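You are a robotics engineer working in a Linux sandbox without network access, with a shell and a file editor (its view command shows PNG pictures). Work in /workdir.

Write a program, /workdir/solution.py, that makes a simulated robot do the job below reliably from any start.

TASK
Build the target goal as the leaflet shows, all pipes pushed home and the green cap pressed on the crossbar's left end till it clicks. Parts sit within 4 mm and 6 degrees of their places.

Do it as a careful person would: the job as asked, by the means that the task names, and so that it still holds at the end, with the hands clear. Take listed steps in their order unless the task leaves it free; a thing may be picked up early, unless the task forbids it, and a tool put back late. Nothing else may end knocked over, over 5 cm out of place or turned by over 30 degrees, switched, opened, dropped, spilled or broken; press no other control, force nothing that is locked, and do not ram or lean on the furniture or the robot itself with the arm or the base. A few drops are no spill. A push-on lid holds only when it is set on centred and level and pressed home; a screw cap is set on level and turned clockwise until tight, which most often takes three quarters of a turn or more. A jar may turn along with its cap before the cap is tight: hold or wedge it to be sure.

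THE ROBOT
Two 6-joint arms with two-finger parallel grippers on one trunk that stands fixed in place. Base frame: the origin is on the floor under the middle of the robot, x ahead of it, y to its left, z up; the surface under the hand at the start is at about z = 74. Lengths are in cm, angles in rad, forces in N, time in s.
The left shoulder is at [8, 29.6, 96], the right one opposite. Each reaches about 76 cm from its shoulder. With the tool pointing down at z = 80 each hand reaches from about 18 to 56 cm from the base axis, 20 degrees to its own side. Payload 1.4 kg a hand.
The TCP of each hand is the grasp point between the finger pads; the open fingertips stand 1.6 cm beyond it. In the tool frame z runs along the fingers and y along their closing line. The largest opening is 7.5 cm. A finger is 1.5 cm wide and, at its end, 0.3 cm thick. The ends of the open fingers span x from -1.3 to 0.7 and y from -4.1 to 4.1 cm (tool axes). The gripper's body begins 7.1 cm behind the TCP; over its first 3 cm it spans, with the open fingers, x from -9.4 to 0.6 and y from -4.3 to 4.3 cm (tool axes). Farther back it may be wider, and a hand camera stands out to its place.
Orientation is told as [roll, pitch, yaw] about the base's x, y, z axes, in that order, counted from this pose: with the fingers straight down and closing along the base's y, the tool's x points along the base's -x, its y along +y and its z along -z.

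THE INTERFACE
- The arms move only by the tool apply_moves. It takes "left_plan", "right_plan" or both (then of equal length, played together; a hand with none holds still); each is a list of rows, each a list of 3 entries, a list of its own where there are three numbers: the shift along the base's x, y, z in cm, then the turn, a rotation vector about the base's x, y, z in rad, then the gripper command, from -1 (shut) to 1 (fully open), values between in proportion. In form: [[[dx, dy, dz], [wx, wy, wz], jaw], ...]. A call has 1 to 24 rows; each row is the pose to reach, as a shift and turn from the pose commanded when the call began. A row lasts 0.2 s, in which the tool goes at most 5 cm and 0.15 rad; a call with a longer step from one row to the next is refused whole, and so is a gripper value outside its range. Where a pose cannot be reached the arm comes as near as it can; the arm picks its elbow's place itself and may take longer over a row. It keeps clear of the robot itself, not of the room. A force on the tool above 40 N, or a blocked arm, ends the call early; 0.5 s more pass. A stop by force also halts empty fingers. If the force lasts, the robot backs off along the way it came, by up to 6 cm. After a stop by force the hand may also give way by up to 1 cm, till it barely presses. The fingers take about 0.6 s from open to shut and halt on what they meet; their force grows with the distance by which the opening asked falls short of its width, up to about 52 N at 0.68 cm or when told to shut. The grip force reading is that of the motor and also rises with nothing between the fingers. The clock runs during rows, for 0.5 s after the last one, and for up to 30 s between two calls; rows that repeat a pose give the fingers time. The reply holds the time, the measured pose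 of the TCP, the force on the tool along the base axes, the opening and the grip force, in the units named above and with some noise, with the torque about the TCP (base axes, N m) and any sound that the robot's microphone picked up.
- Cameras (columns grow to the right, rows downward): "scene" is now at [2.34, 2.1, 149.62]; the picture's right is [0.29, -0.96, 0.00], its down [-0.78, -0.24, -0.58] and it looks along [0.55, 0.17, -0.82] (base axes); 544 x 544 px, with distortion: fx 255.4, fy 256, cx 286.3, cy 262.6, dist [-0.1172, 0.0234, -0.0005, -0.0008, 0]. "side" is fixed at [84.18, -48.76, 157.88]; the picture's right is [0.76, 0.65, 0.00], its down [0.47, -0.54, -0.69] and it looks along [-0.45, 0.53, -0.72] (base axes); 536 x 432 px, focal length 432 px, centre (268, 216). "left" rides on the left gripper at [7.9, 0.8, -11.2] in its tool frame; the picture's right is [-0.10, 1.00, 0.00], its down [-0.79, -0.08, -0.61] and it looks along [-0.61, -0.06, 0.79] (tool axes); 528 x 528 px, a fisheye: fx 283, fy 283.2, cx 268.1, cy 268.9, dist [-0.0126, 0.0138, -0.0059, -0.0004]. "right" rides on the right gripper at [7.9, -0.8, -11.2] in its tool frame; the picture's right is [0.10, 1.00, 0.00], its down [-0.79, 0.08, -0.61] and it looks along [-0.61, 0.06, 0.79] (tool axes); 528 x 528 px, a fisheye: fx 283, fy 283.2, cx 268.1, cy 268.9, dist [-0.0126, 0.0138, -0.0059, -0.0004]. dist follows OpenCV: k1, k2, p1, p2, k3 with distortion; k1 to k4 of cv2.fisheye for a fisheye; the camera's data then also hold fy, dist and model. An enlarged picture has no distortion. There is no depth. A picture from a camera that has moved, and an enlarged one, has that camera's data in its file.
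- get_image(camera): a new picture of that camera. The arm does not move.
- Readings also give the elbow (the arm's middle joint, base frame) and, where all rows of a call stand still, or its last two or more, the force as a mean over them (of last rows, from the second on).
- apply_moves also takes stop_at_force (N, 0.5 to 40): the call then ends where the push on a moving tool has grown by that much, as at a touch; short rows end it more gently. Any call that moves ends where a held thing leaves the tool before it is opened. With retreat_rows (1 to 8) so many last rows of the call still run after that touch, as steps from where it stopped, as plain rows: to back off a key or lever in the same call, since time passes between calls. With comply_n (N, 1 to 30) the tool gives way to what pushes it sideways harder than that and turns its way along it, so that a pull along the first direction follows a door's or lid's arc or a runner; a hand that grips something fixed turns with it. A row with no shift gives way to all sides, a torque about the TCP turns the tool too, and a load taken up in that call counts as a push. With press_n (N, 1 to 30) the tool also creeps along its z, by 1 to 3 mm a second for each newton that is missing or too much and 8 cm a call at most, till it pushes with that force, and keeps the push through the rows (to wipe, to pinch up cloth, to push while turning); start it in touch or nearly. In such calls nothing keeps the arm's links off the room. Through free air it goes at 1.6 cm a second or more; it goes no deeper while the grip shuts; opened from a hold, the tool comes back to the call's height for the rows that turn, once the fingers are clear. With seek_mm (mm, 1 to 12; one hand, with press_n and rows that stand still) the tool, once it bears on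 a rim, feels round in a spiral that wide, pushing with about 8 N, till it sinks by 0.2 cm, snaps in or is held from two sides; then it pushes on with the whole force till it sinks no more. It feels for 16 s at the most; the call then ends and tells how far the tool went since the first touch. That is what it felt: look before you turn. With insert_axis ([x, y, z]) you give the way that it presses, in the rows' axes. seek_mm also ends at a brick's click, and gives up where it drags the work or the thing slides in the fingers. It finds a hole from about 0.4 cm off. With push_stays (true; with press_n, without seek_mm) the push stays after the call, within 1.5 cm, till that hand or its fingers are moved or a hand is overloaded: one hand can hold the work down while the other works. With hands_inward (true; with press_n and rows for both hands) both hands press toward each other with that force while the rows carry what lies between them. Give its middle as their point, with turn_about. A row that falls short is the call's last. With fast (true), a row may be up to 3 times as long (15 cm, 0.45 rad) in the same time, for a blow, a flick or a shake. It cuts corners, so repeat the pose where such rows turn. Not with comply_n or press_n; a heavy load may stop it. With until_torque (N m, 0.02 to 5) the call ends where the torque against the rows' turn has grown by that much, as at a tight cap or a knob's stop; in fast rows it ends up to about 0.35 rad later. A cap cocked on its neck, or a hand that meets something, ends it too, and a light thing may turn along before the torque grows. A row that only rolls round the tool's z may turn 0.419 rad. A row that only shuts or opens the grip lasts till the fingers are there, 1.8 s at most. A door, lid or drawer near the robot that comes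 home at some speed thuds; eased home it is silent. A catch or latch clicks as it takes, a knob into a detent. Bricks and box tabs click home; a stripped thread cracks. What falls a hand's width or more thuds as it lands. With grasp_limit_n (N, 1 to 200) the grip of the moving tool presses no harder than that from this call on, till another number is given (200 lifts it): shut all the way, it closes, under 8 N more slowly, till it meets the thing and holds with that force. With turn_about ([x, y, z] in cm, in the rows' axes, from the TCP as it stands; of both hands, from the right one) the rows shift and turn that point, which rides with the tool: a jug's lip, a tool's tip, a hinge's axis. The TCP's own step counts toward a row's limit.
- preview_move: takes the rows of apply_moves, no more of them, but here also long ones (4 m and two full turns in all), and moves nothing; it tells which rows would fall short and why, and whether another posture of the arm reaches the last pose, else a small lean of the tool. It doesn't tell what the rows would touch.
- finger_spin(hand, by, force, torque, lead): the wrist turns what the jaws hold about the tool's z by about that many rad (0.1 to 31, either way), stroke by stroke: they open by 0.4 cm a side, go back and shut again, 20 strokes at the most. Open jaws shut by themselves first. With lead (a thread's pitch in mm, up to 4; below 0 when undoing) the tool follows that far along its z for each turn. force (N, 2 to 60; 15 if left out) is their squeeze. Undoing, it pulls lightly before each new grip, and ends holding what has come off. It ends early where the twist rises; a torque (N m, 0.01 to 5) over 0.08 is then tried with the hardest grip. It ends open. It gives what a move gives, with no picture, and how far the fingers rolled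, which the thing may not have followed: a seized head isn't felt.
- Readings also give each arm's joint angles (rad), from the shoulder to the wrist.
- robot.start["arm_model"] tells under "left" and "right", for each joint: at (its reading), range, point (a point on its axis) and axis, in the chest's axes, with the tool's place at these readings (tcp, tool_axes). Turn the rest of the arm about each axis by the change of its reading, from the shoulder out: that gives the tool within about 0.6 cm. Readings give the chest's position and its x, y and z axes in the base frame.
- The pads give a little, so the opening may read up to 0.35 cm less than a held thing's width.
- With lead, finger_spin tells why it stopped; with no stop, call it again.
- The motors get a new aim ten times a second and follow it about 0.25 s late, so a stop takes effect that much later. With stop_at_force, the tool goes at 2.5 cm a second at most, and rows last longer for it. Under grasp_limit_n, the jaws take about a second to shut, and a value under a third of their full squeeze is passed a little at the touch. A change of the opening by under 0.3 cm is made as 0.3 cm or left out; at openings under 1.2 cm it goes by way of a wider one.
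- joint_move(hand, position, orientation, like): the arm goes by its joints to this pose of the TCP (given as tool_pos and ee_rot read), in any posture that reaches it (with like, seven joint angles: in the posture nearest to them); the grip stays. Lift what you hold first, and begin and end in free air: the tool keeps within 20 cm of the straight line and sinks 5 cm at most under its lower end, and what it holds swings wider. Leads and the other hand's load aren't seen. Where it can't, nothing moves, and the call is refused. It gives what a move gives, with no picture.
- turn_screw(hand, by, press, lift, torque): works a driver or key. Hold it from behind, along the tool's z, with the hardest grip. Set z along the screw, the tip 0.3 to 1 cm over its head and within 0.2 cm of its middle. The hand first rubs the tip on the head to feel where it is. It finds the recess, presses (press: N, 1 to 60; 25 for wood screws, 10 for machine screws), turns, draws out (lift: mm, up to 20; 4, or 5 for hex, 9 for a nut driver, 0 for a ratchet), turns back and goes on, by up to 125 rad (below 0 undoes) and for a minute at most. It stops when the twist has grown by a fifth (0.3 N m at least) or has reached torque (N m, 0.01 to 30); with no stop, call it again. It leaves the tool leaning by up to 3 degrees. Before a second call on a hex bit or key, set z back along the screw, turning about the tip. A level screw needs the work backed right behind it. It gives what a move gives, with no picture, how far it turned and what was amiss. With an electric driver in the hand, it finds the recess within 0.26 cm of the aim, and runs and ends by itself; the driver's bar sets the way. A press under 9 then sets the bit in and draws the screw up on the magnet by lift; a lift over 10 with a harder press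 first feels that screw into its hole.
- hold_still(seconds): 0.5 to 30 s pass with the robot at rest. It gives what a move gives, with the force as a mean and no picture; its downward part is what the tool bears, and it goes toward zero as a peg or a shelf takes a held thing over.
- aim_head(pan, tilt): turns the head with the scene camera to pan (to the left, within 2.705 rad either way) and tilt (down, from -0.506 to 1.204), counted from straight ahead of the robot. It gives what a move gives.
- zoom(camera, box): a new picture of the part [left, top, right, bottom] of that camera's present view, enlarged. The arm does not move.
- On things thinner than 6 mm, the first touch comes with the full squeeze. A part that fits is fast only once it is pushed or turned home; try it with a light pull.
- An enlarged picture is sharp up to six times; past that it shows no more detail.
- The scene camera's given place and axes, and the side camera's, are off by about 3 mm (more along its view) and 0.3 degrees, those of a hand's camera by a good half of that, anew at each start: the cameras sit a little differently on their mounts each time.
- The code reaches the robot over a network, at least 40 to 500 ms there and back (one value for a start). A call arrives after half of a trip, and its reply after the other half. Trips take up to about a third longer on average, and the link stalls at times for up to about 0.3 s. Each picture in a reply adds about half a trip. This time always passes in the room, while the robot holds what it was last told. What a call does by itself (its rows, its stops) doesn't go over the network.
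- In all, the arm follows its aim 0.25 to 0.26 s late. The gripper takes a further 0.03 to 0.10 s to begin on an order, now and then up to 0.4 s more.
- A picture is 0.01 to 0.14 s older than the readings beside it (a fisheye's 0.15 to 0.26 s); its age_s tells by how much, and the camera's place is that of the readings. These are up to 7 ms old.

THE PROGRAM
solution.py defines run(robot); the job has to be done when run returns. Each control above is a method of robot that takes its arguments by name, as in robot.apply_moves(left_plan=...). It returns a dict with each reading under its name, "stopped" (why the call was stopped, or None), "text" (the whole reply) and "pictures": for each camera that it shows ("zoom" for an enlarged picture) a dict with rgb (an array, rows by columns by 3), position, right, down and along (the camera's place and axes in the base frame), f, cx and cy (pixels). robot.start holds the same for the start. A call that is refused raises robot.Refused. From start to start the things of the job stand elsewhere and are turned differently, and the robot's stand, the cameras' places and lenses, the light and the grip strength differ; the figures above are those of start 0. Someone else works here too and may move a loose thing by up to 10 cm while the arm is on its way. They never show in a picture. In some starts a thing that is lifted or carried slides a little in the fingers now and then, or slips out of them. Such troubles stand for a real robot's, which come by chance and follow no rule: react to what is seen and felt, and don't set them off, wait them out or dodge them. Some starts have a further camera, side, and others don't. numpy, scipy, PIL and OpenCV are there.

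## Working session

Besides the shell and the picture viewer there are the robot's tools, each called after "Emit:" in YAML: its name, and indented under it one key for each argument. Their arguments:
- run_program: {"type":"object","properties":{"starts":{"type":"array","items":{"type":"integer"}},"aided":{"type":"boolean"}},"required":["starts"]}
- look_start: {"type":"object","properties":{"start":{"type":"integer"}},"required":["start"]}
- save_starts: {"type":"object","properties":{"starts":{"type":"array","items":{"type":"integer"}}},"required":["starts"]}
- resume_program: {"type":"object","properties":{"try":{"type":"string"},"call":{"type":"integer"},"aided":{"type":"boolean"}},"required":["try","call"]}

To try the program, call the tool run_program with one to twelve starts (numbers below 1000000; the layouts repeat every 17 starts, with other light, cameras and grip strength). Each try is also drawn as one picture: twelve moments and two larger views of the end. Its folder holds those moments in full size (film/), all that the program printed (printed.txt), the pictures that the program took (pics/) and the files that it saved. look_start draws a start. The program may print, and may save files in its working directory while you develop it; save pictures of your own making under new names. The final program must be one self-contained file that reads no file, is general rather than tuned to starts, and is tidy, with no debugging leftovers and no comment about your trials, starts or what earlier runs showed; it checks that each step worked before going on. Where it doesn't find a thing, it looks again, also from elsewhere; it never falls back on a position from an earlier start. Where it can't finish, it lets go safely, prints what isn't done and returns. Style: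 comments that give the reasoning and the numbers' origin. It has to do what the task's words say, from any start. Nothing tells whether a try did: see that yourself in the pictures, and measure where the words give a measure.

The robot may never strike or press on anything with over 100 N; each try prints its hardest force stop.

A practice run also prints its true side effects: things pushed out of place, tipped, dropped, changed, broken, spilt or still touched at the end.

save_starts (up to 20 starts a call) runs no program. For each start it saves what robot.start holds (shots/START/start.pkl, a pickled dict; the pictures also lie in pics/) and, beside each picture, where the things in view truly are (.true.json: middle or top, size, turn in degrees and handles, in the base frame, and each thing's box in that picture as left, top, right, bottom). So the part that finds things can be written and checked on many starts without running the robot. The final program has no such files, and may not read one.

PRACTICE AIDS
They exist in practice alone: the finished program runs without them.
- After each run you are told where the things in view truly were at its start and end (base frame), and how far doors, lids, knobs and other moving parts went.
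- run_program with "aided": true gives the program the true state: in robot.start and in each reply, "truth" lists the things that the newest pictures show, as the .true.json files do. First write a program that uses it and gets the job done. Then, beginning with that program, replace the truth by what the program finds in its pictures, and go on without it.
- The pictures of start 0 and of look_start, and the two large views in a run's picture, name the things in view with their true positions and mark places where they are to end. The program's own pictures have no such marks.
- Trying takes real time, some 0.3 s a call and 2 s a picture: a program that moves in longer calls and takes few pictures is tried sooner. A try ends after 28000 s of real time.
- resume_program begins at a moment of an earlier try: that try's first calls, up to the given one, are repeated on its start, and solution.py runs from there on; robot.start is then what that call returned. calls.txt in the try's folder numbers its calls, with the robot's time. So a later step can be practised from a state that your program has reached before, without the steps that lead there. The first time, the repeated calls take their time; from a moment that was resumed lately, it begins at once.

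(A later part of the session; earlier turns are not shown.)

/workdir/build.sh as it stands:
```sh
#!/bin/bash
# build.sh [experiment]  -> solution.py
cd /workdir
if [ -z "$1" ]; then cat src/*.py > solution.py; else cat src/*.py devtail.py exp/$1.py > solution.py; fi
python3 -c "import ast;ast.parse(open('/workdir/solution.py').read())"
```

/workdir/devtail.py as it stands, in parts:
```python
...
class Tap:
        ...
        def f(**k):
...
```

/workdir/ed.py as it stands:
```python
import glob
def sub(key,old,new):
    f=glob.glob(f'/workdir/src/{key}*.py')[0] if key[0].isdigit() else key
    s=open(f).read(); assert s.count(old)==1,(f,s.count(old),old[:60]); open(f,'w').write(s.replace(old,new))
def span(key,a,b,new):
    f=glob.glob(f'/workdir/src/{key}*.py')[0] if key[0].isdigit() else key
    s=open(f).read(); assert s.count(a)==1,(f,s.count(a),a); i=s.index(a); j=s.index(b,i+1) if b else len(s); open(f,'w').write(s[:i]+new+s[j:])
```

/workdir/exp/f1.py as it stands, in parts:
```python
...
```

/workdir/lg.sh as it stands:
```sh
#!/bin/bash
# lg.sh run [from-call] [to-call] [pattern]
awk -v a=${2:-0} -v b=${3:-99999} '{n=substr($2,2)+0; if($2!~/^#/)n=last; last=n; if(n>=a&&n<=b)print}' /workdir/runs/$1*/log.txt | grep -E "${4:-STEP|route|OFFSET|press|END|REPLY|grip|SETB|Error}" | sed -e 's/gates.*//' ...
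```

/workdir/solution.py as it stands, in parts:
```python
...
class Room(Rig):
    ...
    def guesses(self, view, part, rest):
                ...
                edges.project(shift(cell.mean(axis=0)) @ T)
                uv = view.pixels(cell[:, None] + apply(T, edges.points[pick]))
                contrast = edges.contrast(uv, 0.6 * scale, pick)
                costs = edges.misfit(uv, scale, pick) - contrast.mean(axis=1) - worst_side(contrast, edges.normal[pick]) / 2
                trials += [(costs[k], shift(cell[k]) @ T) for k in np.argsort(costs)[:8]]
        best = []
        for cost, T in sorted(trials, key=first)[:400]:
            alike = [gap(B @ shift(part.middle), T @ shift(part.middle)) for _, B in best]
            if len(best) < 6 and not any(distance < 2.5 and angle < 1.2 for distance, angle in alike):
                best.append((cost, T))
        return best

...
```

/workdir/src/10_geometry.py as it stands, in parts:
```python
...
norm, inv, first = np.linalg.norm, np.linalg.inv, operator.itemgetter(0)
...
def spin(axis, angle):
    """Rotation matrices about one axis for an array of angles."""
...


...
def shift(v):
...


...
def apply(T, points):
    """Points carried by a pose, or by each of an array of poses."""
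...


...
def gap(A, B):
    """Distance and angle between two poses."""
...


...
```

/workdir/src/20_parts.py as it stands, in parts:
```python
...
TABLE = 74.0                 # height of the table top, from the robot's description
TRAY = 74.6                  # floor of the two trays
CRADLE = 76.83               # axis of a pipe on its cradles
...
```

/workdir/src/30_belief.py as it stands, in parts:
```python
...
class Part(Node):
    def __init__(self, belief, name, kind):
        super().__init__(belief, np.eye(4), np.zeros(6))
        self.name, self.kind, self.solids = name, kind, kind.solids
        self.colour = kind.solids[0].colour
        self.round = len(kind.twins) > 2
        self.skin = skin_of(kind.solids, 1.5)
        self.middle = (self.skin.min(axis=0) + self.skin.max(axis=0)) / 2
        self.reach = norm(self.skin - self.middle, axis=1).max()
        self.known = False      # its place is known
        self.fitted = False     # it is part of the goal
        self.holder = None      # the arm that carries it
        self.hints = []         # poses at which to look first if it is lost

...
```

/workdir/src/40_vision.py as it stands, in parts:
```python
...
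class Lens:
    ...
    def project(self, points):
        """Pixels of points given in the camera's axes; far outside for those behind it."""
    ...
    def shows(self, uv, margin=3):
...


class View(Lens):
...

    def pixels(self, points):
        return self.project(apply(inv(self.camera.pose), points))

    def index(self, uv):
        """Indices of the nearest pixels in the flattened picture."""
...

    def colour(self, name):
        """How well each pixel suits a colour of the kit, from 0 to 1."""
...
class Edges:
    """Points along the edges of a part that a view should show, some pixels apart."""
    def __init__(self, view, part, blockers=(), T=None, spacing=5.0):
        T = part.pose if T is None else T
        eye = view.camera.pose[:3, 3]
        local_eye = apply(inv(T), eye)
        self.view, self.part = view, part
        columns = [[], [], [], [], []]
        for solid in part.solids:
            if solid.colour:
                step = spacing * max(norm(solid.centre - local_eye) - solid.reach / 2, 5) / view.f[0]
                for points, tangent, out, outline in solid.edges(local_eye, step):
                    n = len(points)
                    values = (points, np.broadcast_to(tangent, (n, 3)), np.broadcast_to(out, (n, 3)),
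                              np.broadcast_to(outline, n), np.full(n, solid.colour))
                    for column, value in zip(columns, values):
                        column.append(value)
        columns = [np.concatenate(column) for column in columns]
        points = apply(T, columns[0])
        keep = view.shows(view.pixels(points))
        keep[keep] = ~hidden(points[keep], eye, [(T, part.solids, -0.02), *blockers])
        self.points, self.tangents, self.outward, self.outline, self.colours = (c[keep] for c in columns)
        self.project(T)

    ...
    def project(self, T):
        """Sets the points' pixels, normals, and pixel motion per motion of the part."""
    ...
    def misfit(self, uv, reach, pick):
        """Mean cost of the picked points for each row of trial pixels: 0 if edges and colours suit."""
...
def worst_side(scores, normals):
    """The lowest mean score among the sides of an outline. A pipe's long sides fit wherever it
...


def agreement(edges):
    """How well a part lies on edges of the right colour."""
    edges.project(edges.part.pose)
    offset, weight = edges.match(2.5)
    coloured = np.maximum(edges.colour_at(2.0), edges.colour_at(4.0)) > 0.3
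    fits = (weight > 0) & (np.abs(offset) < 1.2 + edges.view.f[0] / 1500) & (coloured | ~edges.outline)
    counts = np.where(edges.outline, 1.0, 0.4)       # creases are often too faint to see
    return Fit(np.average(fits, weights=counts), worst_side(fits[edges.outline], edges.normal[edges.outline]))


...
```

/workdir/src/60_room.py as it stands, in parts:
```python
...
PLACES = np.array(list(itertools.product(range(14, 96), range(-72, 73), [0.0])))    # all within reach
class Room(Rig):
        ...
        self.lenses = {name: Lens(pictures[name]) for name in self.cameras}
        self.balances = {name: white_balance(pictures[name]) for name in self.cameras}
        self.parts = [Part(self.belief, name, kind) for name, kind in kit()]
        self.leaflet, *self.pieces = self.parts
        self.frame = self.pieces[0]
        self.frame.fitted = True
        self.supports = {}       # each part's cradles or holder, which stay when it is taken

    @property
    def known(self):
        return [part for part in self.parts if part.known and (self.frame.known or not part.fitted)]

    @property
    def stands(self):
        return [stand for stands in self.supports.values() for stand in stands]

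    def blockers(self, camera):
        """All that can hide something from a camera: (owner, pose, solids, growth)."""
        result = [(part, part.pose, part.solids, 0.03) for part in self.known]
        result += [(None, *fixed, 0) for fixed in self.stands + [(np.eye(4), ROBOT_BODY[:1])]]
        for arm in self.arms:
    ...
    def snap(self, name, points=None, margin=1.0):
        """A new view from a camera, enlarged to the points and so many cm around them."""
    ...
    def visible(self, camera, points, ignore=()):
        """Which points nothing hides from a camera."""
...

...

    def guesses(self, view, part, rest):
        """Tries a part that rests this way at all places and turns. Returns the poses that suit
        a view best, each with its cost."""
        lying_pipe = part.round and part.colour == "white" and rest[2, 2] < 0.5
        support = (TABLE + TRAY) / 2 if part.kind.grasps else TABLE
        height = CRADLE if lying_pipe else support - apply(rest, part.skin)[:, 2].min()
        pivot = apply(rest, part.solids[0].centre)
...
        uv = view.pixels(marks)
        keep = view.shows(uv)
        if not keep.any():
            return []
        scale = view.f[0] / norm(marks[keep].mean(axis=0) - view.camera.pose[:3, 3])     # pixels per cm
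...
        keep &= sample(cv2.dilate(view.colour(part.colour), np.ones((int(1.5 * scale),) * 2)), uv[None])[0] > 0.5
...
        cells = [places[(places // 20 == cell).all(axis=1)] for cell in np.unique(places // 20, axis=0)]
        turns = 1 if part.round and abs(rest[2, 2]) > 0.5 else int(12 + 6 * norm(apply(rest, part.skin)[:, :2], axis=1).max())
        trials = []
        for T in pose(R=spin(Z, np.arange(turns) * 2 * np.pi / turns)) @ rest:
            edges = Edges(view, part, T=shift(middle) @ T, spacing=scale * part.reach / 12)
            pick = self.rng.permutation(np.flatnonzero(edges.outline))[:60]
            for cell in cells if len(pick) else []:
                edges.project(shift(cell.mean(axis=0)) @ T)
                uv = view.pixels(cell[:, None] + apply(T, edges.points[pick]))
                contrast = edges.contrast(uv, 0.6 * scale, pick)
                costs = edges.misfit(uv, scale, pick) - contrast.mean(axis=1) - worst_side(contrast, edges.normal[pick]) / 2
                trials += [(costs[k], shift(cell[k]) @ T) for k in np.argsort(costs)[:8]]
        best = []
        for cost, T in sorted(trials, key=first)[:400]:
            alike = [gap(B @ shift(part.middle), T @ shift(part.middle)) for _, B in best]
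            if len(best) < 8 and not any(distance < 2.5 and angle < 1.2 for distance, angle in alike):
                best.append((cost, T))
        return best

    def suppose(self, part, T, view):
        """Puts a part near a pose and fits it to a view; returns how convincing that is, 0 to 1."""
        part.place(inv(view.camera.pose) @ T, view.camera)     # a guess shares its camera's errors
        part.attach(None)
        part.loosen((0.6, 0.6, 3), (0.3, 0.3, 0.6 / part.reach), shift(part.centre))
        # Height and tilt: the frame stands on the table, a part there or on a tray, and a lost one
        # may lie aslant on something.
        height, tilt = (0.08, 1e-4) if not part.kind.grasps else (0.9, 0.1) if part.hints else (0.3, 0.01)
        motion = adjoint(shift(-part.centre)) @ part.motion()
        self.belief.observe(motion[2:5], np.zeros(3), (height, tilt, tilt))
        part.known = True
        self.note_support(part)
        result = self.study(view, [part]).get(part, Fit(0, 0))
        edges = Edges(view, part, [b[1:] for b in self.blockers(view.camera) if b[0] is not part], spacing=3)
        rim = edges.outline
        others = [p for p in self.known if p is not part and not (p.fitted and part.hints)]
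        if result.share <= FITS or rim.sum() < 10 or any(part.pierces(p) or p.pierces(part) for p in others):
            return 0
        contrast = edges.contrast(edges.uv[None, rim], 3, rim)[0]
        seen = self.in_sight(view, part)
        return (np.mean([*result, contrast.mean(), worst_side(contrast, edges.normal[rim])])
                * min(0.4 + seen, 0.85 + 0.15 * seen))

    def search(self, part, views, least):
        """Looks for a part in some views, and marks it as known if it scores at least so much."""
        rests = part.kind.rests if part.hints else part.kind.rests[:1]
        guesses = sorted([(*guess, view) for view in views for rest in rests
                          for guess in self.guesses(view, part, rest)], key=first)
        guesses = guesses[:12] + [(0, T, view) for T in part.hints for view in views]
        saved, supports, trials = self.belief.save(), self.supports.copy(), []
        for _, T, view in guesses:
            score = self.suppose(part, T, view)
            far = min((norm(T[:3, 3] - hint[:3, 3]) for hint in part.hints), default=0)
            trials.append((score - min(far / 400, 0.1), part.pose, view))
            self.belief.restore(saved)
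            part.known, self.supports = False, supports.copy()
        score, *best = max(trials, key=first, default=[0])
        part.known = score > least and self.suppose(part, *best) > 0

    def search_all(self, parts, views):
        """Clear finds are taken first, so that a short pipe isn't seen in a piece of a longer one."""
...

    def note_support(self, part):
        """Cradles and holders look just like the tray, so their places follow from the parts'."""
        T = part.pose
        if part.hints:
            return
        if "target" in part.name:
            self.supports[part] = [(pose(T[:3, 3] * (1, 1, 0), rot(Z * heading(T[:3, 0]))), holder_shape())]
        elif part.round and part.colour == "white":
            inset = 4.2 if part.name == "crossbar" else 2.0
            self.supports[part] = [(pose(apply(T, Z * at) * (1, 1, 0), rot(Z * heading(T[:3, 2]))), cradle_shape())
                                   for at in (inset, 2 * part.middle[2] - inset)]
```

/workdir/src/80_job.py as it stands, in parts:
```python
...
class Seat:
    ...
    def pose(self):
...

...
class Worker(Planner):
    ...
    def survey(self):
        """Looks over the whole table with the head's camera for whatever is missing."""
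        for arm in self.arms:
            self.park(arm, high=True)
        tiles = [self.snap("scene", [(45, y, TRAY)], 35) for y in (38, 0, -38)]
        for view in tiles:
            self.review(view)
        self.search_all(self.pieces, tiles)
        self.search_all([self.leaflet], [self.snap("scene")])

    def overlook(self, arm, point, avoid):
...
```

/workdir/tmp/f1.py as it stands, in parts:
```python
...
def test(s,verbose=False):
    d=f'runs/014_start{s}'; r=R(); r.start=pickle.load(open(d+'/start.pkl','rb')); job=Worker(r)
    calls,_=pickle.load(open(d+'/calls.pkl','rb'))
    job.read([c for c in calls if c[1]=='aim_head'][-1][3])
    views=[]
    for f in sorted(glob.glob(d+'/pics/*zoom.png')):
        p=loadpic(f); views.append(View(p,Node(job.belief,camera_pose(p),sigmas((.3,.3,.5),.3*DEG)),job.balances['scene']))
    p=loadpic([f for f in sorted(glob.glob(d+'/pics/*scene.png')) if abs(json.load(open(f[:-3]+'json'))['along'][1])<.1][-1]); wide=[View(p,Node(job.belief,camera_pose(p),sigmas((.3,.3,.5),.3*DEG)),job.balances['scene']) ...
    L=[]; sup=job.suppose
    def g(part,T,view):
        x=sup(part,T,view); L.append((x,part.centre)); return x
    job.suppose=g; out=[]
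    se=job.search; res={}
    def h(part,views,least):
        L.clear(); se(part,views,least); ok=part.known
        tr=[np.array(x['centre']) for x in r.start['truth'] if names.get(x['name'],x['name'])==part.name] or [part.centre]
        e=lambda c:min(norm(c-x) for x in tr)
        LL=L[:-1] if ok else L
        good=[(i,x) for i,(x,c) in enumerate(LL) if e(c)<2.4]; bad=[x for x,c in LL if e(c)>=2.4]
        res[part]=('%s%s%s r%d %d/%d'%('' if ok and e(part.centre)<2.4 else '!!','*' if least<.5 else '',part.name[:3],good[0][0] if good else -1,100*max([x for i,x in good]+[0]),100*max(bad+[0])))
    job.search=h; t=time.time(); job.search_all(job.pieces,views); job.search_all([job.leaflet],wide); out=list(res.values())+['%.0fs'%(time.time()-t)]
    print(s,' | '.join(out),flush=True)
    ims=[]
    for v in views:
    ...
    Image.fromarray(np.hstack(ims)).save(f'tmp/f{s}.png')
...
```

View /workdir/tmp/a.png

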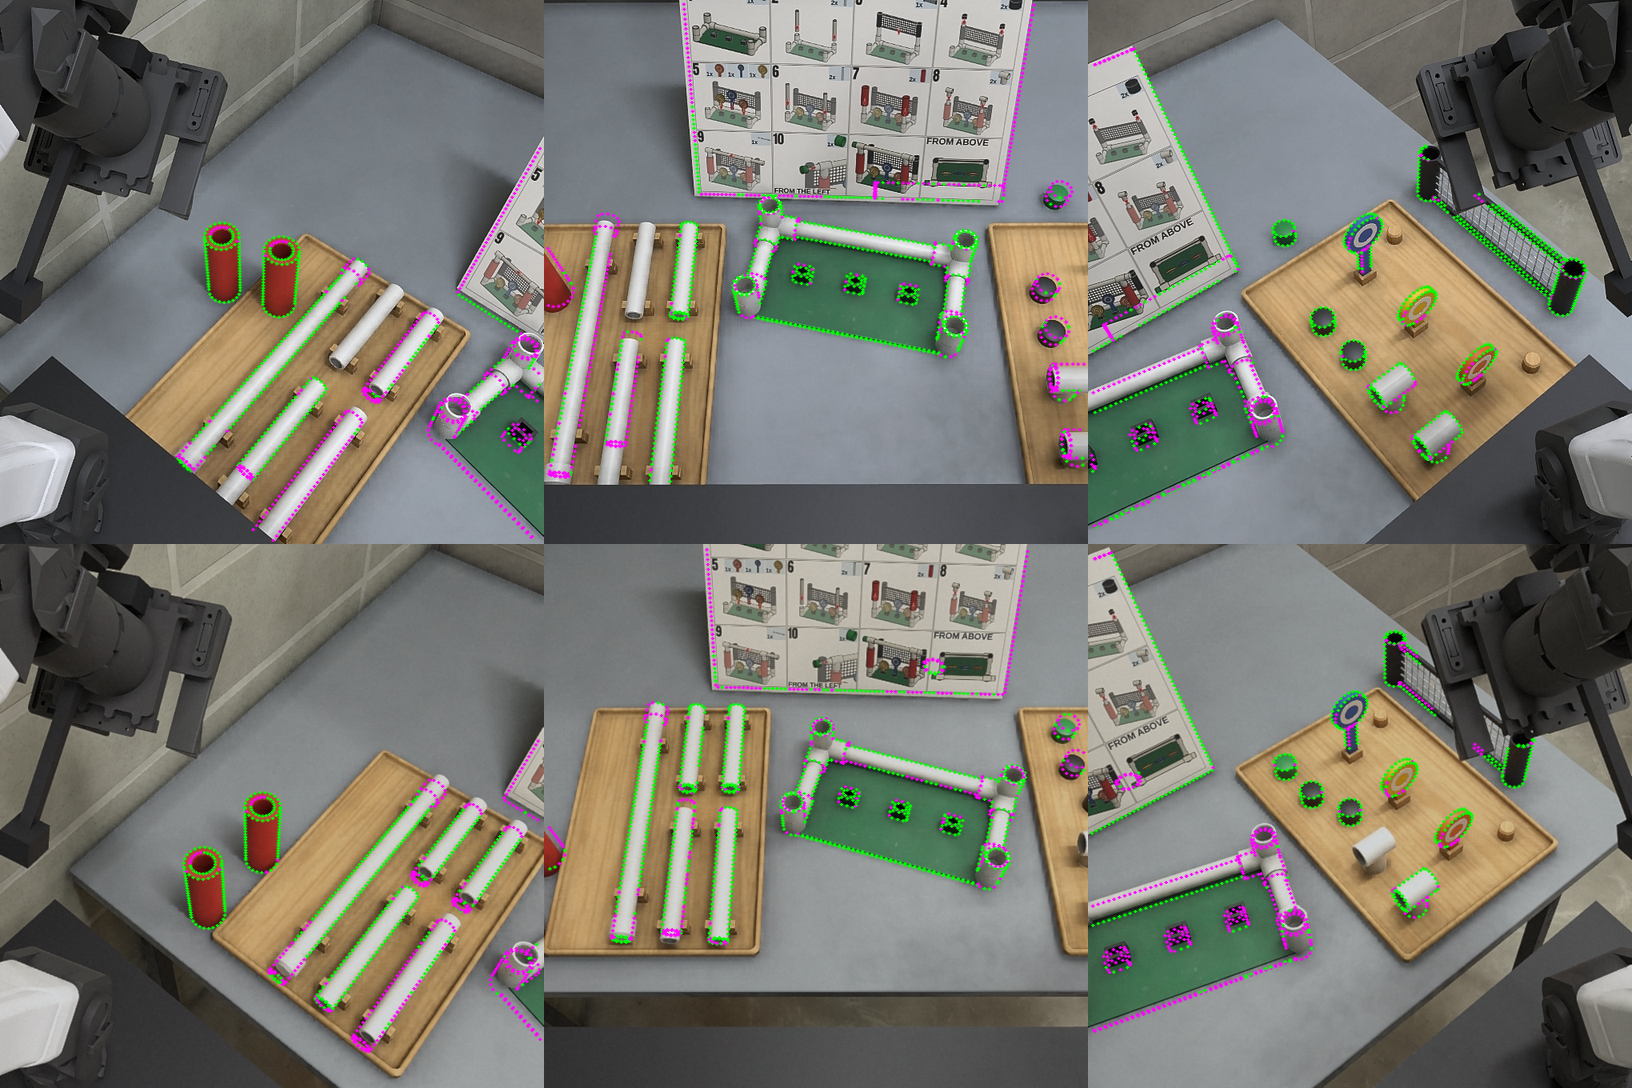

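```bash
cd /workdir && python3 - <<'E'
from ed import *
span('60','''    def guesses(self''','''    def suppose(''','''    def guesses(self, view, part, rest):
        """Tries a part that rests this way at all places that show its colour, and at all turns.
        Returns the poses that suit a view best, each with its cost."""
        lying = abs(rest[2, 2]) < 0.5
        floor = (TABLE + TRAY) / 2 if part.kind.grasps else TABLE
        height = CRADLE if part.is_pipe and lying else floor - apply(rest, part.skin)[:, 2].min()
        pivot = apply(rest, part.solids[0].centre)
        rest, marks = shift((*-pivot[:2], height)) @ rest, PLACES + Z * (pivot[2] + height)
        uv = view.pixels(marks)
        keep = view.shows(uv)
        if not keep.any():
            return []
        scale = view.f[0] / norm(marks[keep].mean(axis=0) - view.eye)     # pixels per cm
        coloured = cv2.dilate(view.colour(part.colour), np.ones((int(1.5 * scale) + 1,) * 2))
        keep &= coloured.ravel()[view.index(uv)] > 0.5
        places = PLACES[keep][self.visible(view.camera, marks[keep])]
        # Within a cell of 20 cm, the outline looks much the same everywhere.
        cells = [places[(places // 20 == cell).all(axis=1)] for cell in np.unique(places // 20, axis=0)]
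        middle = PLACES[np.argmin(norm(uv - view.size / 2, axis=1))]
        radius = norm(apply(rest, part.skin)[:, :2], axis=1).max()
        turns = 1 if part.round and not lying else int(6 + 3 * radius) * 2 + 1
        trials = []
        for T in pose(R=spin(Z, np.arange(turns) * 2 * np.pi / turns)) @ rest:
            edges = Edges(view, part, T=shift(middle) @ T, spacing=scale * part.reach / 12)
            pick = self.rng.permutation(np.flatnonzero(edges.outline))[:60]
            if len(pick):
                trials += [trial for cell in cells for trial in best_places(edges, pick, T, cell, scale)]
        best = []
        for cost, T in sorted(trials, key=first)[:400]:
            gaps = (gap(B @ shift(part.middle), T @ shift(part.middle)) for _, B in best)
            if len(best) < 8 and not any(distance < 2.5 and angle < 1.2 for distance, angle in gaps):
                best.append((cost, T))
        return best

''')
sub('40','''def agreement(edges):''','''def best_places(edges, pick, T, places, scale):
    """Shifts the outline of a part at pose T to places 1 cm apart, then more finely around the best
    of them. Returns the few poses that suit best, each with its cost."""
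    edges.project(shift(places.mean(axis=0)) @ T)
    for steps in ([0], [-0.33, 0, 0.33]):
        places = (places[:, None] + list(itertools.product(steps, steps, [0]))).reshape(-1, 3)
        uv = edges.view.pixels(places[:, None] + apply(T, edges.points[pick]))
        contrast = edges.contrast(uv, 0.6 * scale, pick)
        costs = (edges.misfit(uv, scale, pick) - contrast.mean(axis=1)
                 - worst_side(contrast, edges.normal[pick]) / 2)
        order = np.argsort(costs)[:10]
        places = places[order]
    return [(cost, shift(place) @ T) for cost, place in zip(costs[order], places)]


def agreement(edges):''')
sub('40','''    def pixels(self, points):''','''    @property
    def eye(self):
        return self.camera.pose[:3, 3]

    def pixels(self, points):''')
sub('40','''        eye = view.camera.pose[:3, 3]
        local_eye = apply(inv(T), eye)''','''        eye = view.eye
        local_eye = apply(inv(T), eye)''')
sub('30','''        self.skin = skin_of''','''        self.is_pipe = self.round and self.colour == "white"
        self.skin = skin_of''')
sub('60','elif part.round and part.colour == "white":','elif part.is_pipe:')
sub('80','''        self.search_all(self.pieces, tiles)
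        self.search_all([self.leaflet], [self.snap("scene")])
''','''        if not self.leaflet.known:       # its drawings could be taken for parts
            self.search(self.leaflet, [self.snap("scene")], 0.5)
        self.search_all(self.pieces, tiles)
''')
sub('tmp/f1.py','job.search_all(job.pieces,views); job.search_all([job.leaflet],wide);','job.search(job.leaflet,wide,.5); job.search_all(job.pieces,views);')
E
(python3 - 17 20 21 22 24 < tmp/f1.py > tmp/o1.txt 2>&1 &  python3 - 28 29 30 32 33 < tmp/f1.py > tmp/o2.txt 2>&1; wait); cat tmp/o1.txt tmp/o2.txt
```

```text
17 lea r0 89/40 | fra r0 73/0 | *net r0 57/37 | *yel r0 50/0 | *blu r0 42/0 | *ora r0 57/0 | pad r0 94/35 | pad r0 58/37 | sho r0 76/54 | sho r0 73/55 | cro r0 83/52 | lon r0 71/0 | lon r0 70/45 | *tee r0 55/0 | *tee r0 52/36 | gre r0 93/25 | bla r0 78/51 | bla r5 65/51 | 100s
20 lea r0 80/36 | fra r0 70/0 | net r0 71/41 | *yel r0 49/0 | *blu r0 44/0 | *ora r0 45/0 | pad r0 94/0 | pad r0 89/0 | sho r0 79/52 | sho r0 77/54 | cro r0 81/50 | lon r0 76/0 | lon r0 72/39 | *tee r0 41/28 | *tee r0 39/38 | gre r0 93/29 | bla r0 93/45 | bla r0 93/19 | 93s
21 lea r0 93/31 | fra r0 73/0 | net r0 76/30 | yel r0 59/0 | *blu r0 51/0 | *ora r0 51/0 | pad r0 95/95 | pad r0 94/0 | sho r0 79/53 | sho r0 68/52 | cro r0 81/52 | lon r0 74/0 | lon r0 59/0 | *tee r0 41/25 | *tee r0 38/34 | gre r0 93/0 | bla r0 93/0 | bla r0 93/39 | 94s
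22 lea r0 89/34 | fra r0 72/0 | net r0 85/48 | *yel r0 53/0 | *blu r0 50/0 | *ora r0 52/0 | pad r0 95/23 | pad r0 94/0 | sho r0 75/53 | sho r0 74/53 | cro r0 77/48 | lon r0 67/0 | lon r0 65/43 | *tee r0 41/30 | *tee r0 38/31 | gre r0 84/0 | bla r0 94/0 | bla r0 93/42 | 101s
24 lea r0 94/33 | fra r0 73/0 | net r0 81/0 | *yel r0 57/0 | blu r0 68/0 | *ora r0 54/0 | pad r0 70/0 | pad r0 87/42 | sho r0 83/53 | sho r0 81/54 | cro r0 85/42 | lon r0 78/50 | lon r0 77/51 | *tee r0 49/0 | *tee r0 48/21 | gre r0 92/0 | bla r0 94/40 | bla r0 93/41 | 110s
28 lea r0 88/25 | fra r0 74/0 | net r0 82/16 | *yel r0 55/0 | blu r0 63/0 | *ora r0 55/0 | pad r0 95/0 | pad r0 93/0 | sho r0 74/52 | sho r0 68/54 | cro r0 80/65 | lon r0 61/0 | lon r0 61/42 | *tee r0 49/0 | *tee r0 44/37 | gre r0 94/23 | bla r0 94/36 | bla r0 94/45 | 91s
29 lea r0 89/41 | fra r0 74/0 | net r0 82/43 | yel r0 64/0 | blu r0 63/0 | *ora r0 55/0 | *pad r0 38/0 | *pad r0 42/0 | sho r0 80/56 | sho r0 70/55 | cro r0 82/49 | lon r0 75/37 | lon r0 75/41 | tee r0 65/37 | tee r0 63/38 | gre r0 89/0 | bla r0 93/51 | bla r0 93/37 | 88s
30 lea r0 91/31 | fra r0 72/0 | net r0 82/0 | *yel r0 57/0 | *blu r0 55/0 | *ora r0 51/0 | pad r0 95/0 | pad r0 94/0 | sho r0 82/54 | sho r0 81/54 | cro r0 82/63 | lon r0 75/0 | lon r0 68/61 | *tee r0 49/37 | *tee r0 46/21 | gre r0 94/28 | bla r0 94/34 | bla r0 92/34 | 90s
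32 lea r0 93/32 | fra r0 73/0 | net r0 87/41 | *yel r0 53/0 | *blu r0 53/0 | *ora r0 48/0 | pad r0 95/0 | pad r0 95/0 | sho r0 77/53 | sho r0 76/53 | cro r0 84/50 | lon r0 73/0 | lon r0 73/24 | *tee r0 48/27 | *tee r0 46/33 | gre r0 91/31 | bla r0 94/0 | bla r0 94/28 | 95s
33 lea r0 89/35 | fra r0 72/0 | net r0 80/44 | *yel r0 57/0 | *blu r0 57/0 | *ora r0 51/0 | pad r0 94/0 | pad r0 93/0 | sho r0 79/53 | sho r0 75/54 | cro r0 84/52 | lon r0 67/0 | lon r0 60/38 | *tee r0 49/0 | *tee r0 46/42 | gre r0 93/29 | bla r0 94/45 | bla r0 93/41 | 103s
```

```bash
cd /workdir && python3 - <<'E'
from ed import *
sub('60','guesses[:12]','guesses[:9]')
sub('60','len(best) < 8 and','len(best) < 6 and')
E
./build.sh f1
```

```text
(no output)
```

Emit:
run_program:
  starts: [10,15]
  aided: true

```text
start 10: the program ran to its end; ended at 2326 s after 1564 calls; force stops 0; side effects: goal bar is still touched; picture: runs/015_start10/film.png
truly, at the start (base frame, cm): goal frame middle [46.0, -6.0, 76.9], turned -96.0 degrees; long pipe middle [37.4, 23.1, 76.9], turned -90.0 degrees; short pipe middle [55.9, 23.3, 76.9], turned -90.0 degrees; post pad middle [32.5, 34.3, 80.1], turned 24.0 degrees; tee fitting middle [31.8, -28.0, 77.3], turned -90.0 degrees; slip cap middle [44.7, -28.4, 75.7], turned 167.0 degrees; long pipe middle [37.5, 17.6, 76.9], turned -90.0 degrees; short pipe middle [56.0, 17.8, 76.9], turned -90.0 degrees; post pad middle [42.4, 34.8, 80.1], turned 175.0 degrees; tee fitting middle [39.3, -28.0, 77.3], turned -90.0 degrees; slip cap middle [50.2, -32.4, 75.7], turned 180.0 degrees; net panel middle [44.8, -43.5, 78.6], turned 0.0 degrees; yellow target middle [44.8, -36.5, 78.4], turned -90.0 degrees; blue target middle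 [54.8, -36.5, 80.4], turned -90.0 degrees; orange target middle [34.8, -36.5, 78.4], turned -90.0 degrees; crossbar middle [45.9, 28.7, 76.9], turned -90.0 degrees
truly, at the end (base frame, cm): goal frame middle [44.8, -5.1, 76.9], turned -101.0 degrees; long pipe middle [36.4, -16.2, 85.4], turned 34.0 degrees; short pipe middle [48.2, -18.5, 83.4], turned -172.0 degrees; post pad middle [36.5, -16.2, 85.4], turned -101.0 degrees; tee fitting middle [36.4, -16.2, 94.2], turned -101.0 degrees; slip cap middle [52.9, 6.0, 89.2], turned -129.0 degrees; long pipe middle [41.3, 8.4, 85.4], turned 129.0 degrees; short pipe middle [53.0, 6.0, 83.4], turned 128.0 degrees; post pad middle [41.2, 8.3, 85.4], turned 149.0 degrees; tee fitting middle [41.3, 8.5, 94.2], turned -101.0 degrees; slip cap middle [48.1, -18.5, 89.2], turned -119.0 degrees; net panel middle [50.6, -6.2, 83.9], turned 79.0 degrees; yellow target middle [45.6, 1.7, 78.2], turned -101.0 degrees; blue target middle [44.0, -4.9, 80.3], turned -101.0 degrees; orange target middle [43.0, -11.7, 78.2], turned 79.0 degrees; crossbar middle [31.1, -5.8, 92.2], turned 166.0 degrees
 File "solution.py", line 1822, in close
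    raise Setback(f"the fingers missed the {part.name}")
<run_path>.Setback: the fingers missed the crossbar

start 15: the program ran to its end; ended at 1064 s after 782 calls; force stops 0; side effects: goal orange is still touched; picture: runs/015_start15/film.png
truly, at the start (base frame, cm): goal frame middle [44.0, -4.6, 76.9], turned -102.0 degrees; long pipe middle [26.3, 22.6, 76.9], turned -90.0 degrees; short pipe middle [44.8, 22.6, 76.9], turned -90.0 degrees; post pad middle [39.5, 40.4, 79.5], turned -161.0 degrees; tee fitting middle [21.8, -28.0, 77.3], turned -90.0 degrees; slip cap middle [36.3, -28.0, 75.7], turned -90.0 degrees; long pipe middle [26.3, 17.1, 76.9], turned -90.0 degrees; short pipe middle [44.8, 17.1, 76.9], turned -90.0 degrees; post pad middle [41.8, 33.5, 80.1], turned -90.0 degrees; tee fitting middle [29.3, -28.0, 77.3], turned -90.0 degrees; slip cap middle [42.3, -28.0, 75.7], turned -90.0 degrees; net panel middle [38.5, -52.9, 78.0], turned 1.0 degrees; yellow target middle [34.8, -36.5, 78.4], turned -90.0 degrees; blue target middle [44.8, -36.5, 80.4], turned -90.0 degrees; orange target middle [24.8, -36.5, 78.4], turned -90.0 degrees; crossbar middle [34.8, 28.1, 76.9], turned -90.0 degrees
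truly, at the end (base frame, cm): goal frame middle [44.0, -4.6, 76.9], turned -102.0 degrees; long pipe middle [26.3, 22.7, 76.9], turned -89.0 degrees; short pipe middle [47.2, -18.1, 83.4], turned 70.0 degrees; post pad middle [39.5, 40.4, 79.5], turned -161.0 degrees; tee fitting middle [21.8, -28.0, 77.3], turned -90.0 degrees; slip cap middle [47.3, -18.1, 89.2], turned -45.0 degrees; long pipe middle [26.4, 17.2, 76.9], turned -89.0 degrees; short pipe middle [52.5, 6.3, 83.4], turned 142.0 degrees; post pad middle [41.7, 33.8, 80.1], turned -90.0 degrees; tee fitting middle [29.3, -28.0, 77.3], turned -90.0 degrees; slip cap middle [52.6, 6.3, 89.2], turned 27.0 degrees; net panel middle [49.8, -5.9, 83.9], turned 78.0 degrees; yellow target middle [44.9, 2.1, 78.2], turned 78.0 degrees; blue target middle [44.8, -36.5, 80.4], turned -90.0 degrees; orange target middle [42.3, -10.3, 80.1], turned 77.0 degrees; crossbar middle [34.8, 28.3, 76.9], turned -89.0 degrees
^
  File "solution.py", line 1940, in enter
    raise Setback(f"the {part.name} does not go in")
<run_path>.Setback: the orange target does not go in
```

```bash
cd /workdir; W=170 ./lg.sh 015_start10 0 99999 'STEP|SETB|LOST|search|END|REPLY|route'
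```

```text
#8 search leaflet True [76.12 -9.88 86.94] z [ 0. -0. 1.] [0.9 0.39 0.33 0.31 0.31 0.36 0.9 ] 18s
#8 search frame True [45.6 -5.96 76.8 ] z [-0. 0. 1.] [0.76 0. 0.65 0. 0. 0. 0. 0. 0. 0.75] 5s
#8 search net True [ 44.57 -43.46 78.21] z [ 0. -0. 1.] [0.85 0.84 0. 0.84 0. 0. 0. 0.28 0. 0.85] 14s
#8 search yellow target True [ 44.46 -36.35 78.12] z [ 0. -0. 1.] [0.69 0.69 0. 0. 0. 0. 0.37 0. 0. 0.69] 0s
#8 search blue target True [ 54.39 -36.32 80.12] z [-0. 0. 1.] [0.66 0.64 0. 0. 0. 0. 0. 0.29 0. 0.63] 0s
#8 search orange target False [0. 0. 3.74] z [0. 0. 1.] [0.55 0.55 0. 0. 0. 0. 0. 0. 0. ] 1s
#8 search pad True [32.27 34.32 79.67] z [ 0. -0. 1.] [0.94 0.95 0.54 0. 0. 0. 0. 0. 0. 0.95] 0s
#8 search pad True [42.11 34.76 79.71] z [-0. -0. 1.] [0.94 0.88 0.94 0.54 0. 0. 0. 0. 0. 0.94] 0s
#8 search short pipe True [55.46 17.67 76.71] z [ 1. 0. -0.] [0.85 0.84 0.74 0.74 0.84 0.72 0.72 0.83 0.54 0.84] 8s
#8 search short pipe True [55.43 23.15 76.74] z [ 1. 0.01 -0. ] [0.74 0.73 0.74 0.72 0.55 0.54 0.54 0.55 0.54 0.73] 7s
#8 search crossbar True [45.44 28.61 76.61] z [ 1. 0.01 -0.01] [0.85 0.85 0. 0.76 0. 0.82 0. 0. 0. 0.85] 17s
#8 search long pipe True [37.06 23.06 76.75] z [ 1. 0.01 -0. ] [0.76 0.81 0.72 0.77 0.74 0.81 0.72 0.78 0.43 0.81] 9s
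#8 search long pipe True [37.11 17.58 76.74] z [-1. -0.01 0. ] [0.72 0.77 0.72 0.79 0. 0. 0. 0.45 0.44 0.77] 9s
#8 search tee False [0. 0. 2.58] z [0. 0. 1.] [0.45 0.46 0.45 0.48 0.44 0.44 0.43 0.45 0.3 ] 4s
#8 search tee False [0. 0. 2.58] z [0. 0. 1.] [0.45 0.46 0.45 0.44 0.44 0.43 0.48 0.43 0. ] 4s
#8 search green cap True [ 60.28 -26.4 75.29] z [-0. 0. 1.] [0.93 0.94 0. 0. 0. 0. 0. 0. 0. 0.94] 0s
#8 search black cap True [ 49.92 -32.28 75.27] z [0. 0. 1.] [0.94 0.92 0.94 0.92 0. 0. 0. 0. 0.3 0.94] 0s
#8 search black cap True [ 44.41 -28.29 75.3 ] z [ 0. -0. 1.] [0.92 0.92 0. 0. 0. 0. 0.35 0. 0.29 0.92] 0s
#8 search orange target True [ 34.56 -36.37 78.06] z [ 0. -0. 1.] [0.52 0.55 0. 0. 0. 0. 0. 0. 0. 0.55] 1s
#8 search tee True [ 31.59 -27.92 76.79] z [0. 0. 1.] [0.46 0.45 0.45 0.44 0.44 0.48 0.43 0.43 0.23 0.47] 4s
#8 search tee True [ 39.11 -27.93 76.77] z [0. 0. 1.] [0.46 0.45 0.43 0.44 0. 0. 0. 0.36 0.34 0.45] 4s
#12 LOST yellow target [ 44.52 -36.38 78.11]
#13 search yellow target False [ 44.52 -36.38 78.11] z [ 0. -0. 1.] [0. 0.35 0.35 0. 0. 0. 0. 0. 0. 0. ] 1s
#13 search yellow target False [ 44.52 -36.38 78.11] z [ 0. -0. 1.] [0. 0.34 0. 0. 0. 0. 0. 0. 0. 0. ] 1s
#17 search yellow target False [ 44.52 -36.38 78.11] z [ 0. -0. 1.] [0] 0s
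#17 search yellow target False [ 44.52 -36.38 78.11] z [ 0. -0. 1.] [0] 0s
#23 search yellow target False [ 44.52 -36.38 78.11] z [ 0. -0. 1.] [0] 0s
#23 search yellow target False [ 44.52 -36.38 78.11] z [ 0. -0. 1.] [0] 0s
#26 search yellow target False [ 44.52 -36.38 78.11] z [ 0. -0. 1.] [0.53 0.52 0. 0. 0. 0. 0. 0.17 0. 0.53] 1s
#26 search yellow target True [ 44.39 -36.45 78.2 ] z [-0.02 -0.03 1. ] [0. 0.52 0.52 0. 0. 0. 0. 0. 0. 0.51 0.52] 1s
#28 STEP 0 short pipe
#29 route short pipe [55.85 17.57 76.57] pick left at[-0.1 0. 6.7] z[-0.9 0. -0.5] x[-0.5 0. 0.9] w2.1 0.5s
#39 route short pipe [55.94 17.49 80.97] fit 0.2s
#75 END [-0.07 -0.13 0.02] [-0.93 0.13 0. ]
#76 STEP 1 short pipe
#77 route short pipe [55.58 22.91 77.44] pick left at[-0.1 0. 6.7] z[-0.9 0. -0.5] x[-0.5 0. 0.9] w2.1 0.5s
#90 route short pipe [55.85 23.2 80.82] pass at[-0.2 0. 8.8] z[ 0.3 0. -1. ] x[-1. 0. -0.3] w2.1 0.2s
#104 route short pipe [44.58 0.79 88.75] fit 0.2s
#109 LOST yellow target [ 44.71 -36.34 78.21]
#135 END [-0.09 -0.03 -0.04] [-0.13 0.99 0. ]
#136 STEP 2 net
#137 route net [ 44.63 -43.42 78.26] pick right at[ -0.2 -12.7 6.2] z[ 0.4 0.4 -0.9] x[-0.6 -0.6 -0.5] w2.9 0.4s
#149 route net [ 44.51 -43.55 85.91] fit 0.3s
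#183 END [-0.04 -0.02 -0.02] [ 0.03 0.2 -0.07]
#184 STEP 3 black cap
#185 route black cap [ 44.57 -28.35 75.34] pick right at[-0.4 0. 1.9] z[ 0.3 0. -1. ] x[-1. 0. -0.3] w2.8 0.2s
#197 route black cap [ 44.77 -28.34 79.78] put 0.1s
#202 route black cap [31.98 -6.01 75.07] pick left at[-0.5 0. 1.8] z[ 0.5 0. -0.9] x[-0.9 0. -0.5] w2.8 0.2s
#214 route black cap [31.95 -6.1 79.17] fit 0.1s
#241 END [ 0.05 -0.11 0.03] [ 0.18 -0.18 0. ]
#242 STEP 4 black cap
#243 route black cap [ 50.06 -32.4 75.33] pick right at[-0.5 0. 1.8] z[ 0.5 0. -0.9] x[-0.9 0. -0.5] w2.8 0.2s
#257 route black cap [ 50.26 -32.58 79.83] fit 0.1s
#285 END [0.03 0.12 0.01] [ 0.04 -0.09 0. ]
#286 STEP 5 yellow target
#293 search yellow target False [ 44.71 -36.34 78.21] z [-0.02 -0.03 1. ] [0.49 0.49 0. 0. 0. 0. 0. 0. 0. 0. 0. 0.51] 1s
#293 search yellow target True [ 44.26 -36.53 78.05] z [-0.14 -0.03 0.99] [0.5 0.5 0. 0. 0. 0. 0. 0. 0. 0. 0. 0.55 0.51] 1s
#293 route yellow target [ 44.26 -36.53 78.05] pick right at[-0.2 0. 4.9] z[ 0.5 0. -0.9] x[-0.9 0. -0.5] w5.2 0.1s
#302 route yellow target [ 43.83 -36.53 82.56] fit 0.1s
#308 LOST orange target [ 34.7 -36.45 78.18]
#365 SETBACK the yellow target does not go in
#367 route yellow target [46.15 0.81 82.44] fit 0.1s
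#433 SETBACK the yellow target does not go in
#435 route yellow target [46.3 0.93 82.58] fit 0.1s
#500 SETBACK the yellow target does not go in
#502 route yellow target [46.29 0.87 82.45] fit 0.1s
#509 LOST tee [ 31.73 -27.87 76.93]
#566 SETBACK the yellow target does not go in
#568 route yellow target [46.44 1.03 82.22] fit 0.1s
#635 SETBACK the yellow target does not go in
#637 route yellow target [46.23 0.8 82.43] fit 0.1s
#704 SETBACK the yellow target does not go in
#706 route yellow target [46.34 0.83 82.24] fit 0.1s
#761 END [-0.04 -0.01 0.2 ] [-0.03 -2.39 0.14]
#762 STEP 6 orange target
#769 search orange target True [ 34.74 -36.24 78.45] z [-0.06 0.01 1. ] [0.58 0.55 0. 0. 0. 0. 0. 0. 0. 0. 0. 0.49 0.55] 1s
#769 search tee False [ 31.73 -27.87 76.93] z [0.01 0. 1. ] [0.39 0.5 0.49 0.38 0.3 0. 0. 0.44 0.31 0. 0.38 0.49] 15s
#769 search tee True [ 31.9 -28.08 76.5 ] z [0.01 0.01 1. ] [0.5 0.49 0.28 0.4 0.46 0.39 0.3 0. 0.36 0. 0.38 0.49 0.5 ] 14s
#769 route orange target [ 34.74 -36.24 78.45] pick right at[-0. -0.2 6. ] z[ 0. 0. -1.] x[-0. -1. 0.] w0.8 0.1s
#779 route orange target [ 34.79 -36.33 82.59] fit 0.1s
#808 END [-0.05 -0.02 0.07] [-0.05 -0.1 0.09]
#809 STEP 7 blue target
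#810 route blue target [ 54.72 -36.51 80.01] pick right at[-0.2 0. 8.9] z[ 0.5 0. -0.9] x[-0.9 0. -0.5] w5.2 0.1s
#820 route blue target [ 54.53 -36.46 84.39] fit 0.1s
#850 END [-0.02 -0.05 0.19] [ 0.02 -1.76 0.06]
#851 STEP 8 long pipe
#852 route long pipe [37.62 17.62 76.6 ] pick left at[-0.1 0. 8.7] z[-0.9 0. -0.5] x[-0.5 0. 0.9] w2.1 0.4s
#863 route long pipe [37.54 17.62 80.98] fit 0.2s
#895 END [-0.04 -0.05 0.04] [-0.16 0.43 0. ]
#896 STEP 9 long pipe
#897 route long pipe [37.57 23.14 76.58] pick right at[-0.1 0. 8.7] z[-0.9 0. -0.5] x[-0.5 0. 0.9] w2.1 0.4s
#909 route long pipe [37.57 23.08 80.81] fit 0.2s
#948 SETBACK the long pipe is not home
#949 route long pipe [ 38.08 -15.75 87.12] pick right at[-0.2 0. 11.8] z[ 0.3 0. -1. ] x[-1. 0. -0.3] w2.1 0.3s
#961 route long pipe [ 38.54 -15.13 90.58] fit 0.2s
#966 LOST tee [ 31.85 -27.91 76.9 ]
#966 LOST tee [ 39.35 -27.93 76.88]
#966 LOST green cap [ 60.53 -26.49 75.35]
#1030 SETBACK the long pipe does not go in
#1032 route long pipe [ 38.26 -16.88 89.77] fit 0.2s
#1101 SETBACK the long pipe does not go in
#1169 SETBACK the long pipe does not go in
#1171 route long pipe [ 37.79 -16.62 89.4 ] fit 0.2s
#1237 SETBACK the long pipe does not go in
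#1239 route long pipe [ 36.82 -16.15 91.03] fit 0.2s
#1287 END [-0.03 -0.08 0.01] [-0.26 0.4 0. ]
#1288 STEP 10 pad
#1289 route pad [42.54 34.68 79.77] pick left at[-0.2 0. 9.4] z[ 0.5 0. -0.9] x[-0.9 0. -0.5] w4.0 0.6s
#1300 route pad [42.68 34.93 84.22] fit 0.5s
#1322 END [-0.02 -0.04 0.07] [-0.27 -0.41 0. ]
#1323 STEP 11 pad
#1324 route pad [32.62 34.51 79.81] pick left at[-0.1 0. 7.4] z[ 0.7 0. -0.7] x[-0.7 0. -0.7] w4.0 0.7s
#1334 route pad [32.76 34.57 84.34] fit 0.5s
#1359 END [ 0.09 -0.12 0.04] [-0.31 -0.01 0. ]
#1360 STEP 12 tee
#1367 search tee False [ 31.85 -27.91 76.9 ] z [0. 0.02 1. ] [0.43 0.4 0.39 0.4 0.45 0.41 0.4 0.39 0. 0. 0.39 0.43] 14s
#1367 search tee False [ 39.35 -27.93 76.88] z [0.01 0.01 1. ] [0.4 0.43 0.41 0.45 0.39 0.4 0.43 0.4 0.28 0. 0.4 0.4 ] 14s
#1367 search green cap True [ 60.64 -26.6 75.2 ] z [-0.01 -0. 1. ] [0.94 0.93 0.93 0.94 0.86 0.93 0.93 0.79 0. 0. 0.86 0.86 0.89] 1s
#1367 search tee True [ 31.94 -28.1 76.47] z [0.02 0.01 1. ] [0.43 0.41 0.4 0.41 0.4 0.45 0.29 0.39 0.41 0. 0.39 0.43 0.37] 14s
#1367 search tee True [ 39.47 -28.13 76.44] z [0.02 0. 1. ] [0.4 0.4 0.41 0.39 0.44 0.25 0.17 0.21 0.27 0. 0.39 0.4 0.41] 14s
#1367 route tee [ 39.47 -28.13 76.44] pick right at[-0. -0.2 3.8] z[ 0. 0.5 -0.9] x[-0. -0.9 -0.5] w2.9 0.5s
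#1378 route tee [ 39.49 -27.98 81.47] fit 0.5s
#1408 END [ 0.1 0.13 -0.05] [-0.47 -0.29 -0.2 ]
#1409 STEP 13 tee
#1410 route tee [ 31.79 -27.93 76.83] pick right at[-0.2 0. 3.7] z[ 0.3 0. -1. ] x[-1. 0. -0.3] w4.4 0.5s
#1419 route tee [ 32.1 -27.93 81.33] fit 0.5s
#1450 END [ 0.01 -0.05 -0.03] [-0.19 0.3 0.62]
#1451 STEP 14 crossbar
#1452 route crossbar [45.91 28.83 76.57] pick left at[ 0.1 0. 16.8] z[0.9 0. 0.5] x[ 0.5 0. -0.9] w2.1 0.5s
#1461 route crossbar [44.92 28.87 80.84] pass at[-0.7 0. 32.6] z[ 0.9 0. -0.5] x[-0.5 0. -0.9] w2.8 0.1s
#1470 SETBACK the fingers missed the crossbar
#1473 route crossbar [31.01 -5.76 91.69] pass at[-0.7 0. 32.6] z[ 0.9 0. -0.5] x[-0.5 0. -0.9] w2.8 0.1s
#1484 SETBACK the fingers missed the crossbar
#1487 route crossbar [31.04 -5.83 91.65] pass at[-0.7 0. 32.6] z[ 0.9 0. -0.5] x[-0.5 0. -0.9] w2.8 0.1s
#1496 SETBACK the fingers missed the crossbar
#1499 route crossbar [31.21 -5.84 91.8 ] pass at[-0.7 0. 32.6] z[ 0.9 0. -0.5] x[-0.5 0. -0.9] w2.8 0.1s
#1512 SETBACK the fingers missed the crossbar
#1515 route crossbar [31.07 -6. 91.77] pass at[-0.7 0. 32.6] z[ 0.9 0. -0.5] x[-0.5 0. -0.9] w2.8 0.1s
#1526 SETBACK the fingers missed the crossbar
#1529 route crossbar [31.23 -5.94 91.91] pass at[-0.7 0. 32.6] z[ 0.9 0. -0.5] x[-0.5 0. -0.9] w2.8 0.1s
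#1540 SETBACK the fingers missed the crossbar
#1543 route crossbar [31.05 -5.79 91.78] pass at[-0.7 0. 32.6] z[ 0.9 0. -0.5] x[-0.5 0. -0.9] w2.8 0.1s
#1552 SETBACK the fingers missed the crossbar
#1555 route crossbar [31.16 -6.08 92.09] pass at[-0.7 0. 32.6] z[ 0.9 0. -0.5] x[-0.5 0. -0.9] w2.8 0.1s
#1564 SETBACK the fingers missed the crossbar
```

View /workdir/runs/015_start10/film.png

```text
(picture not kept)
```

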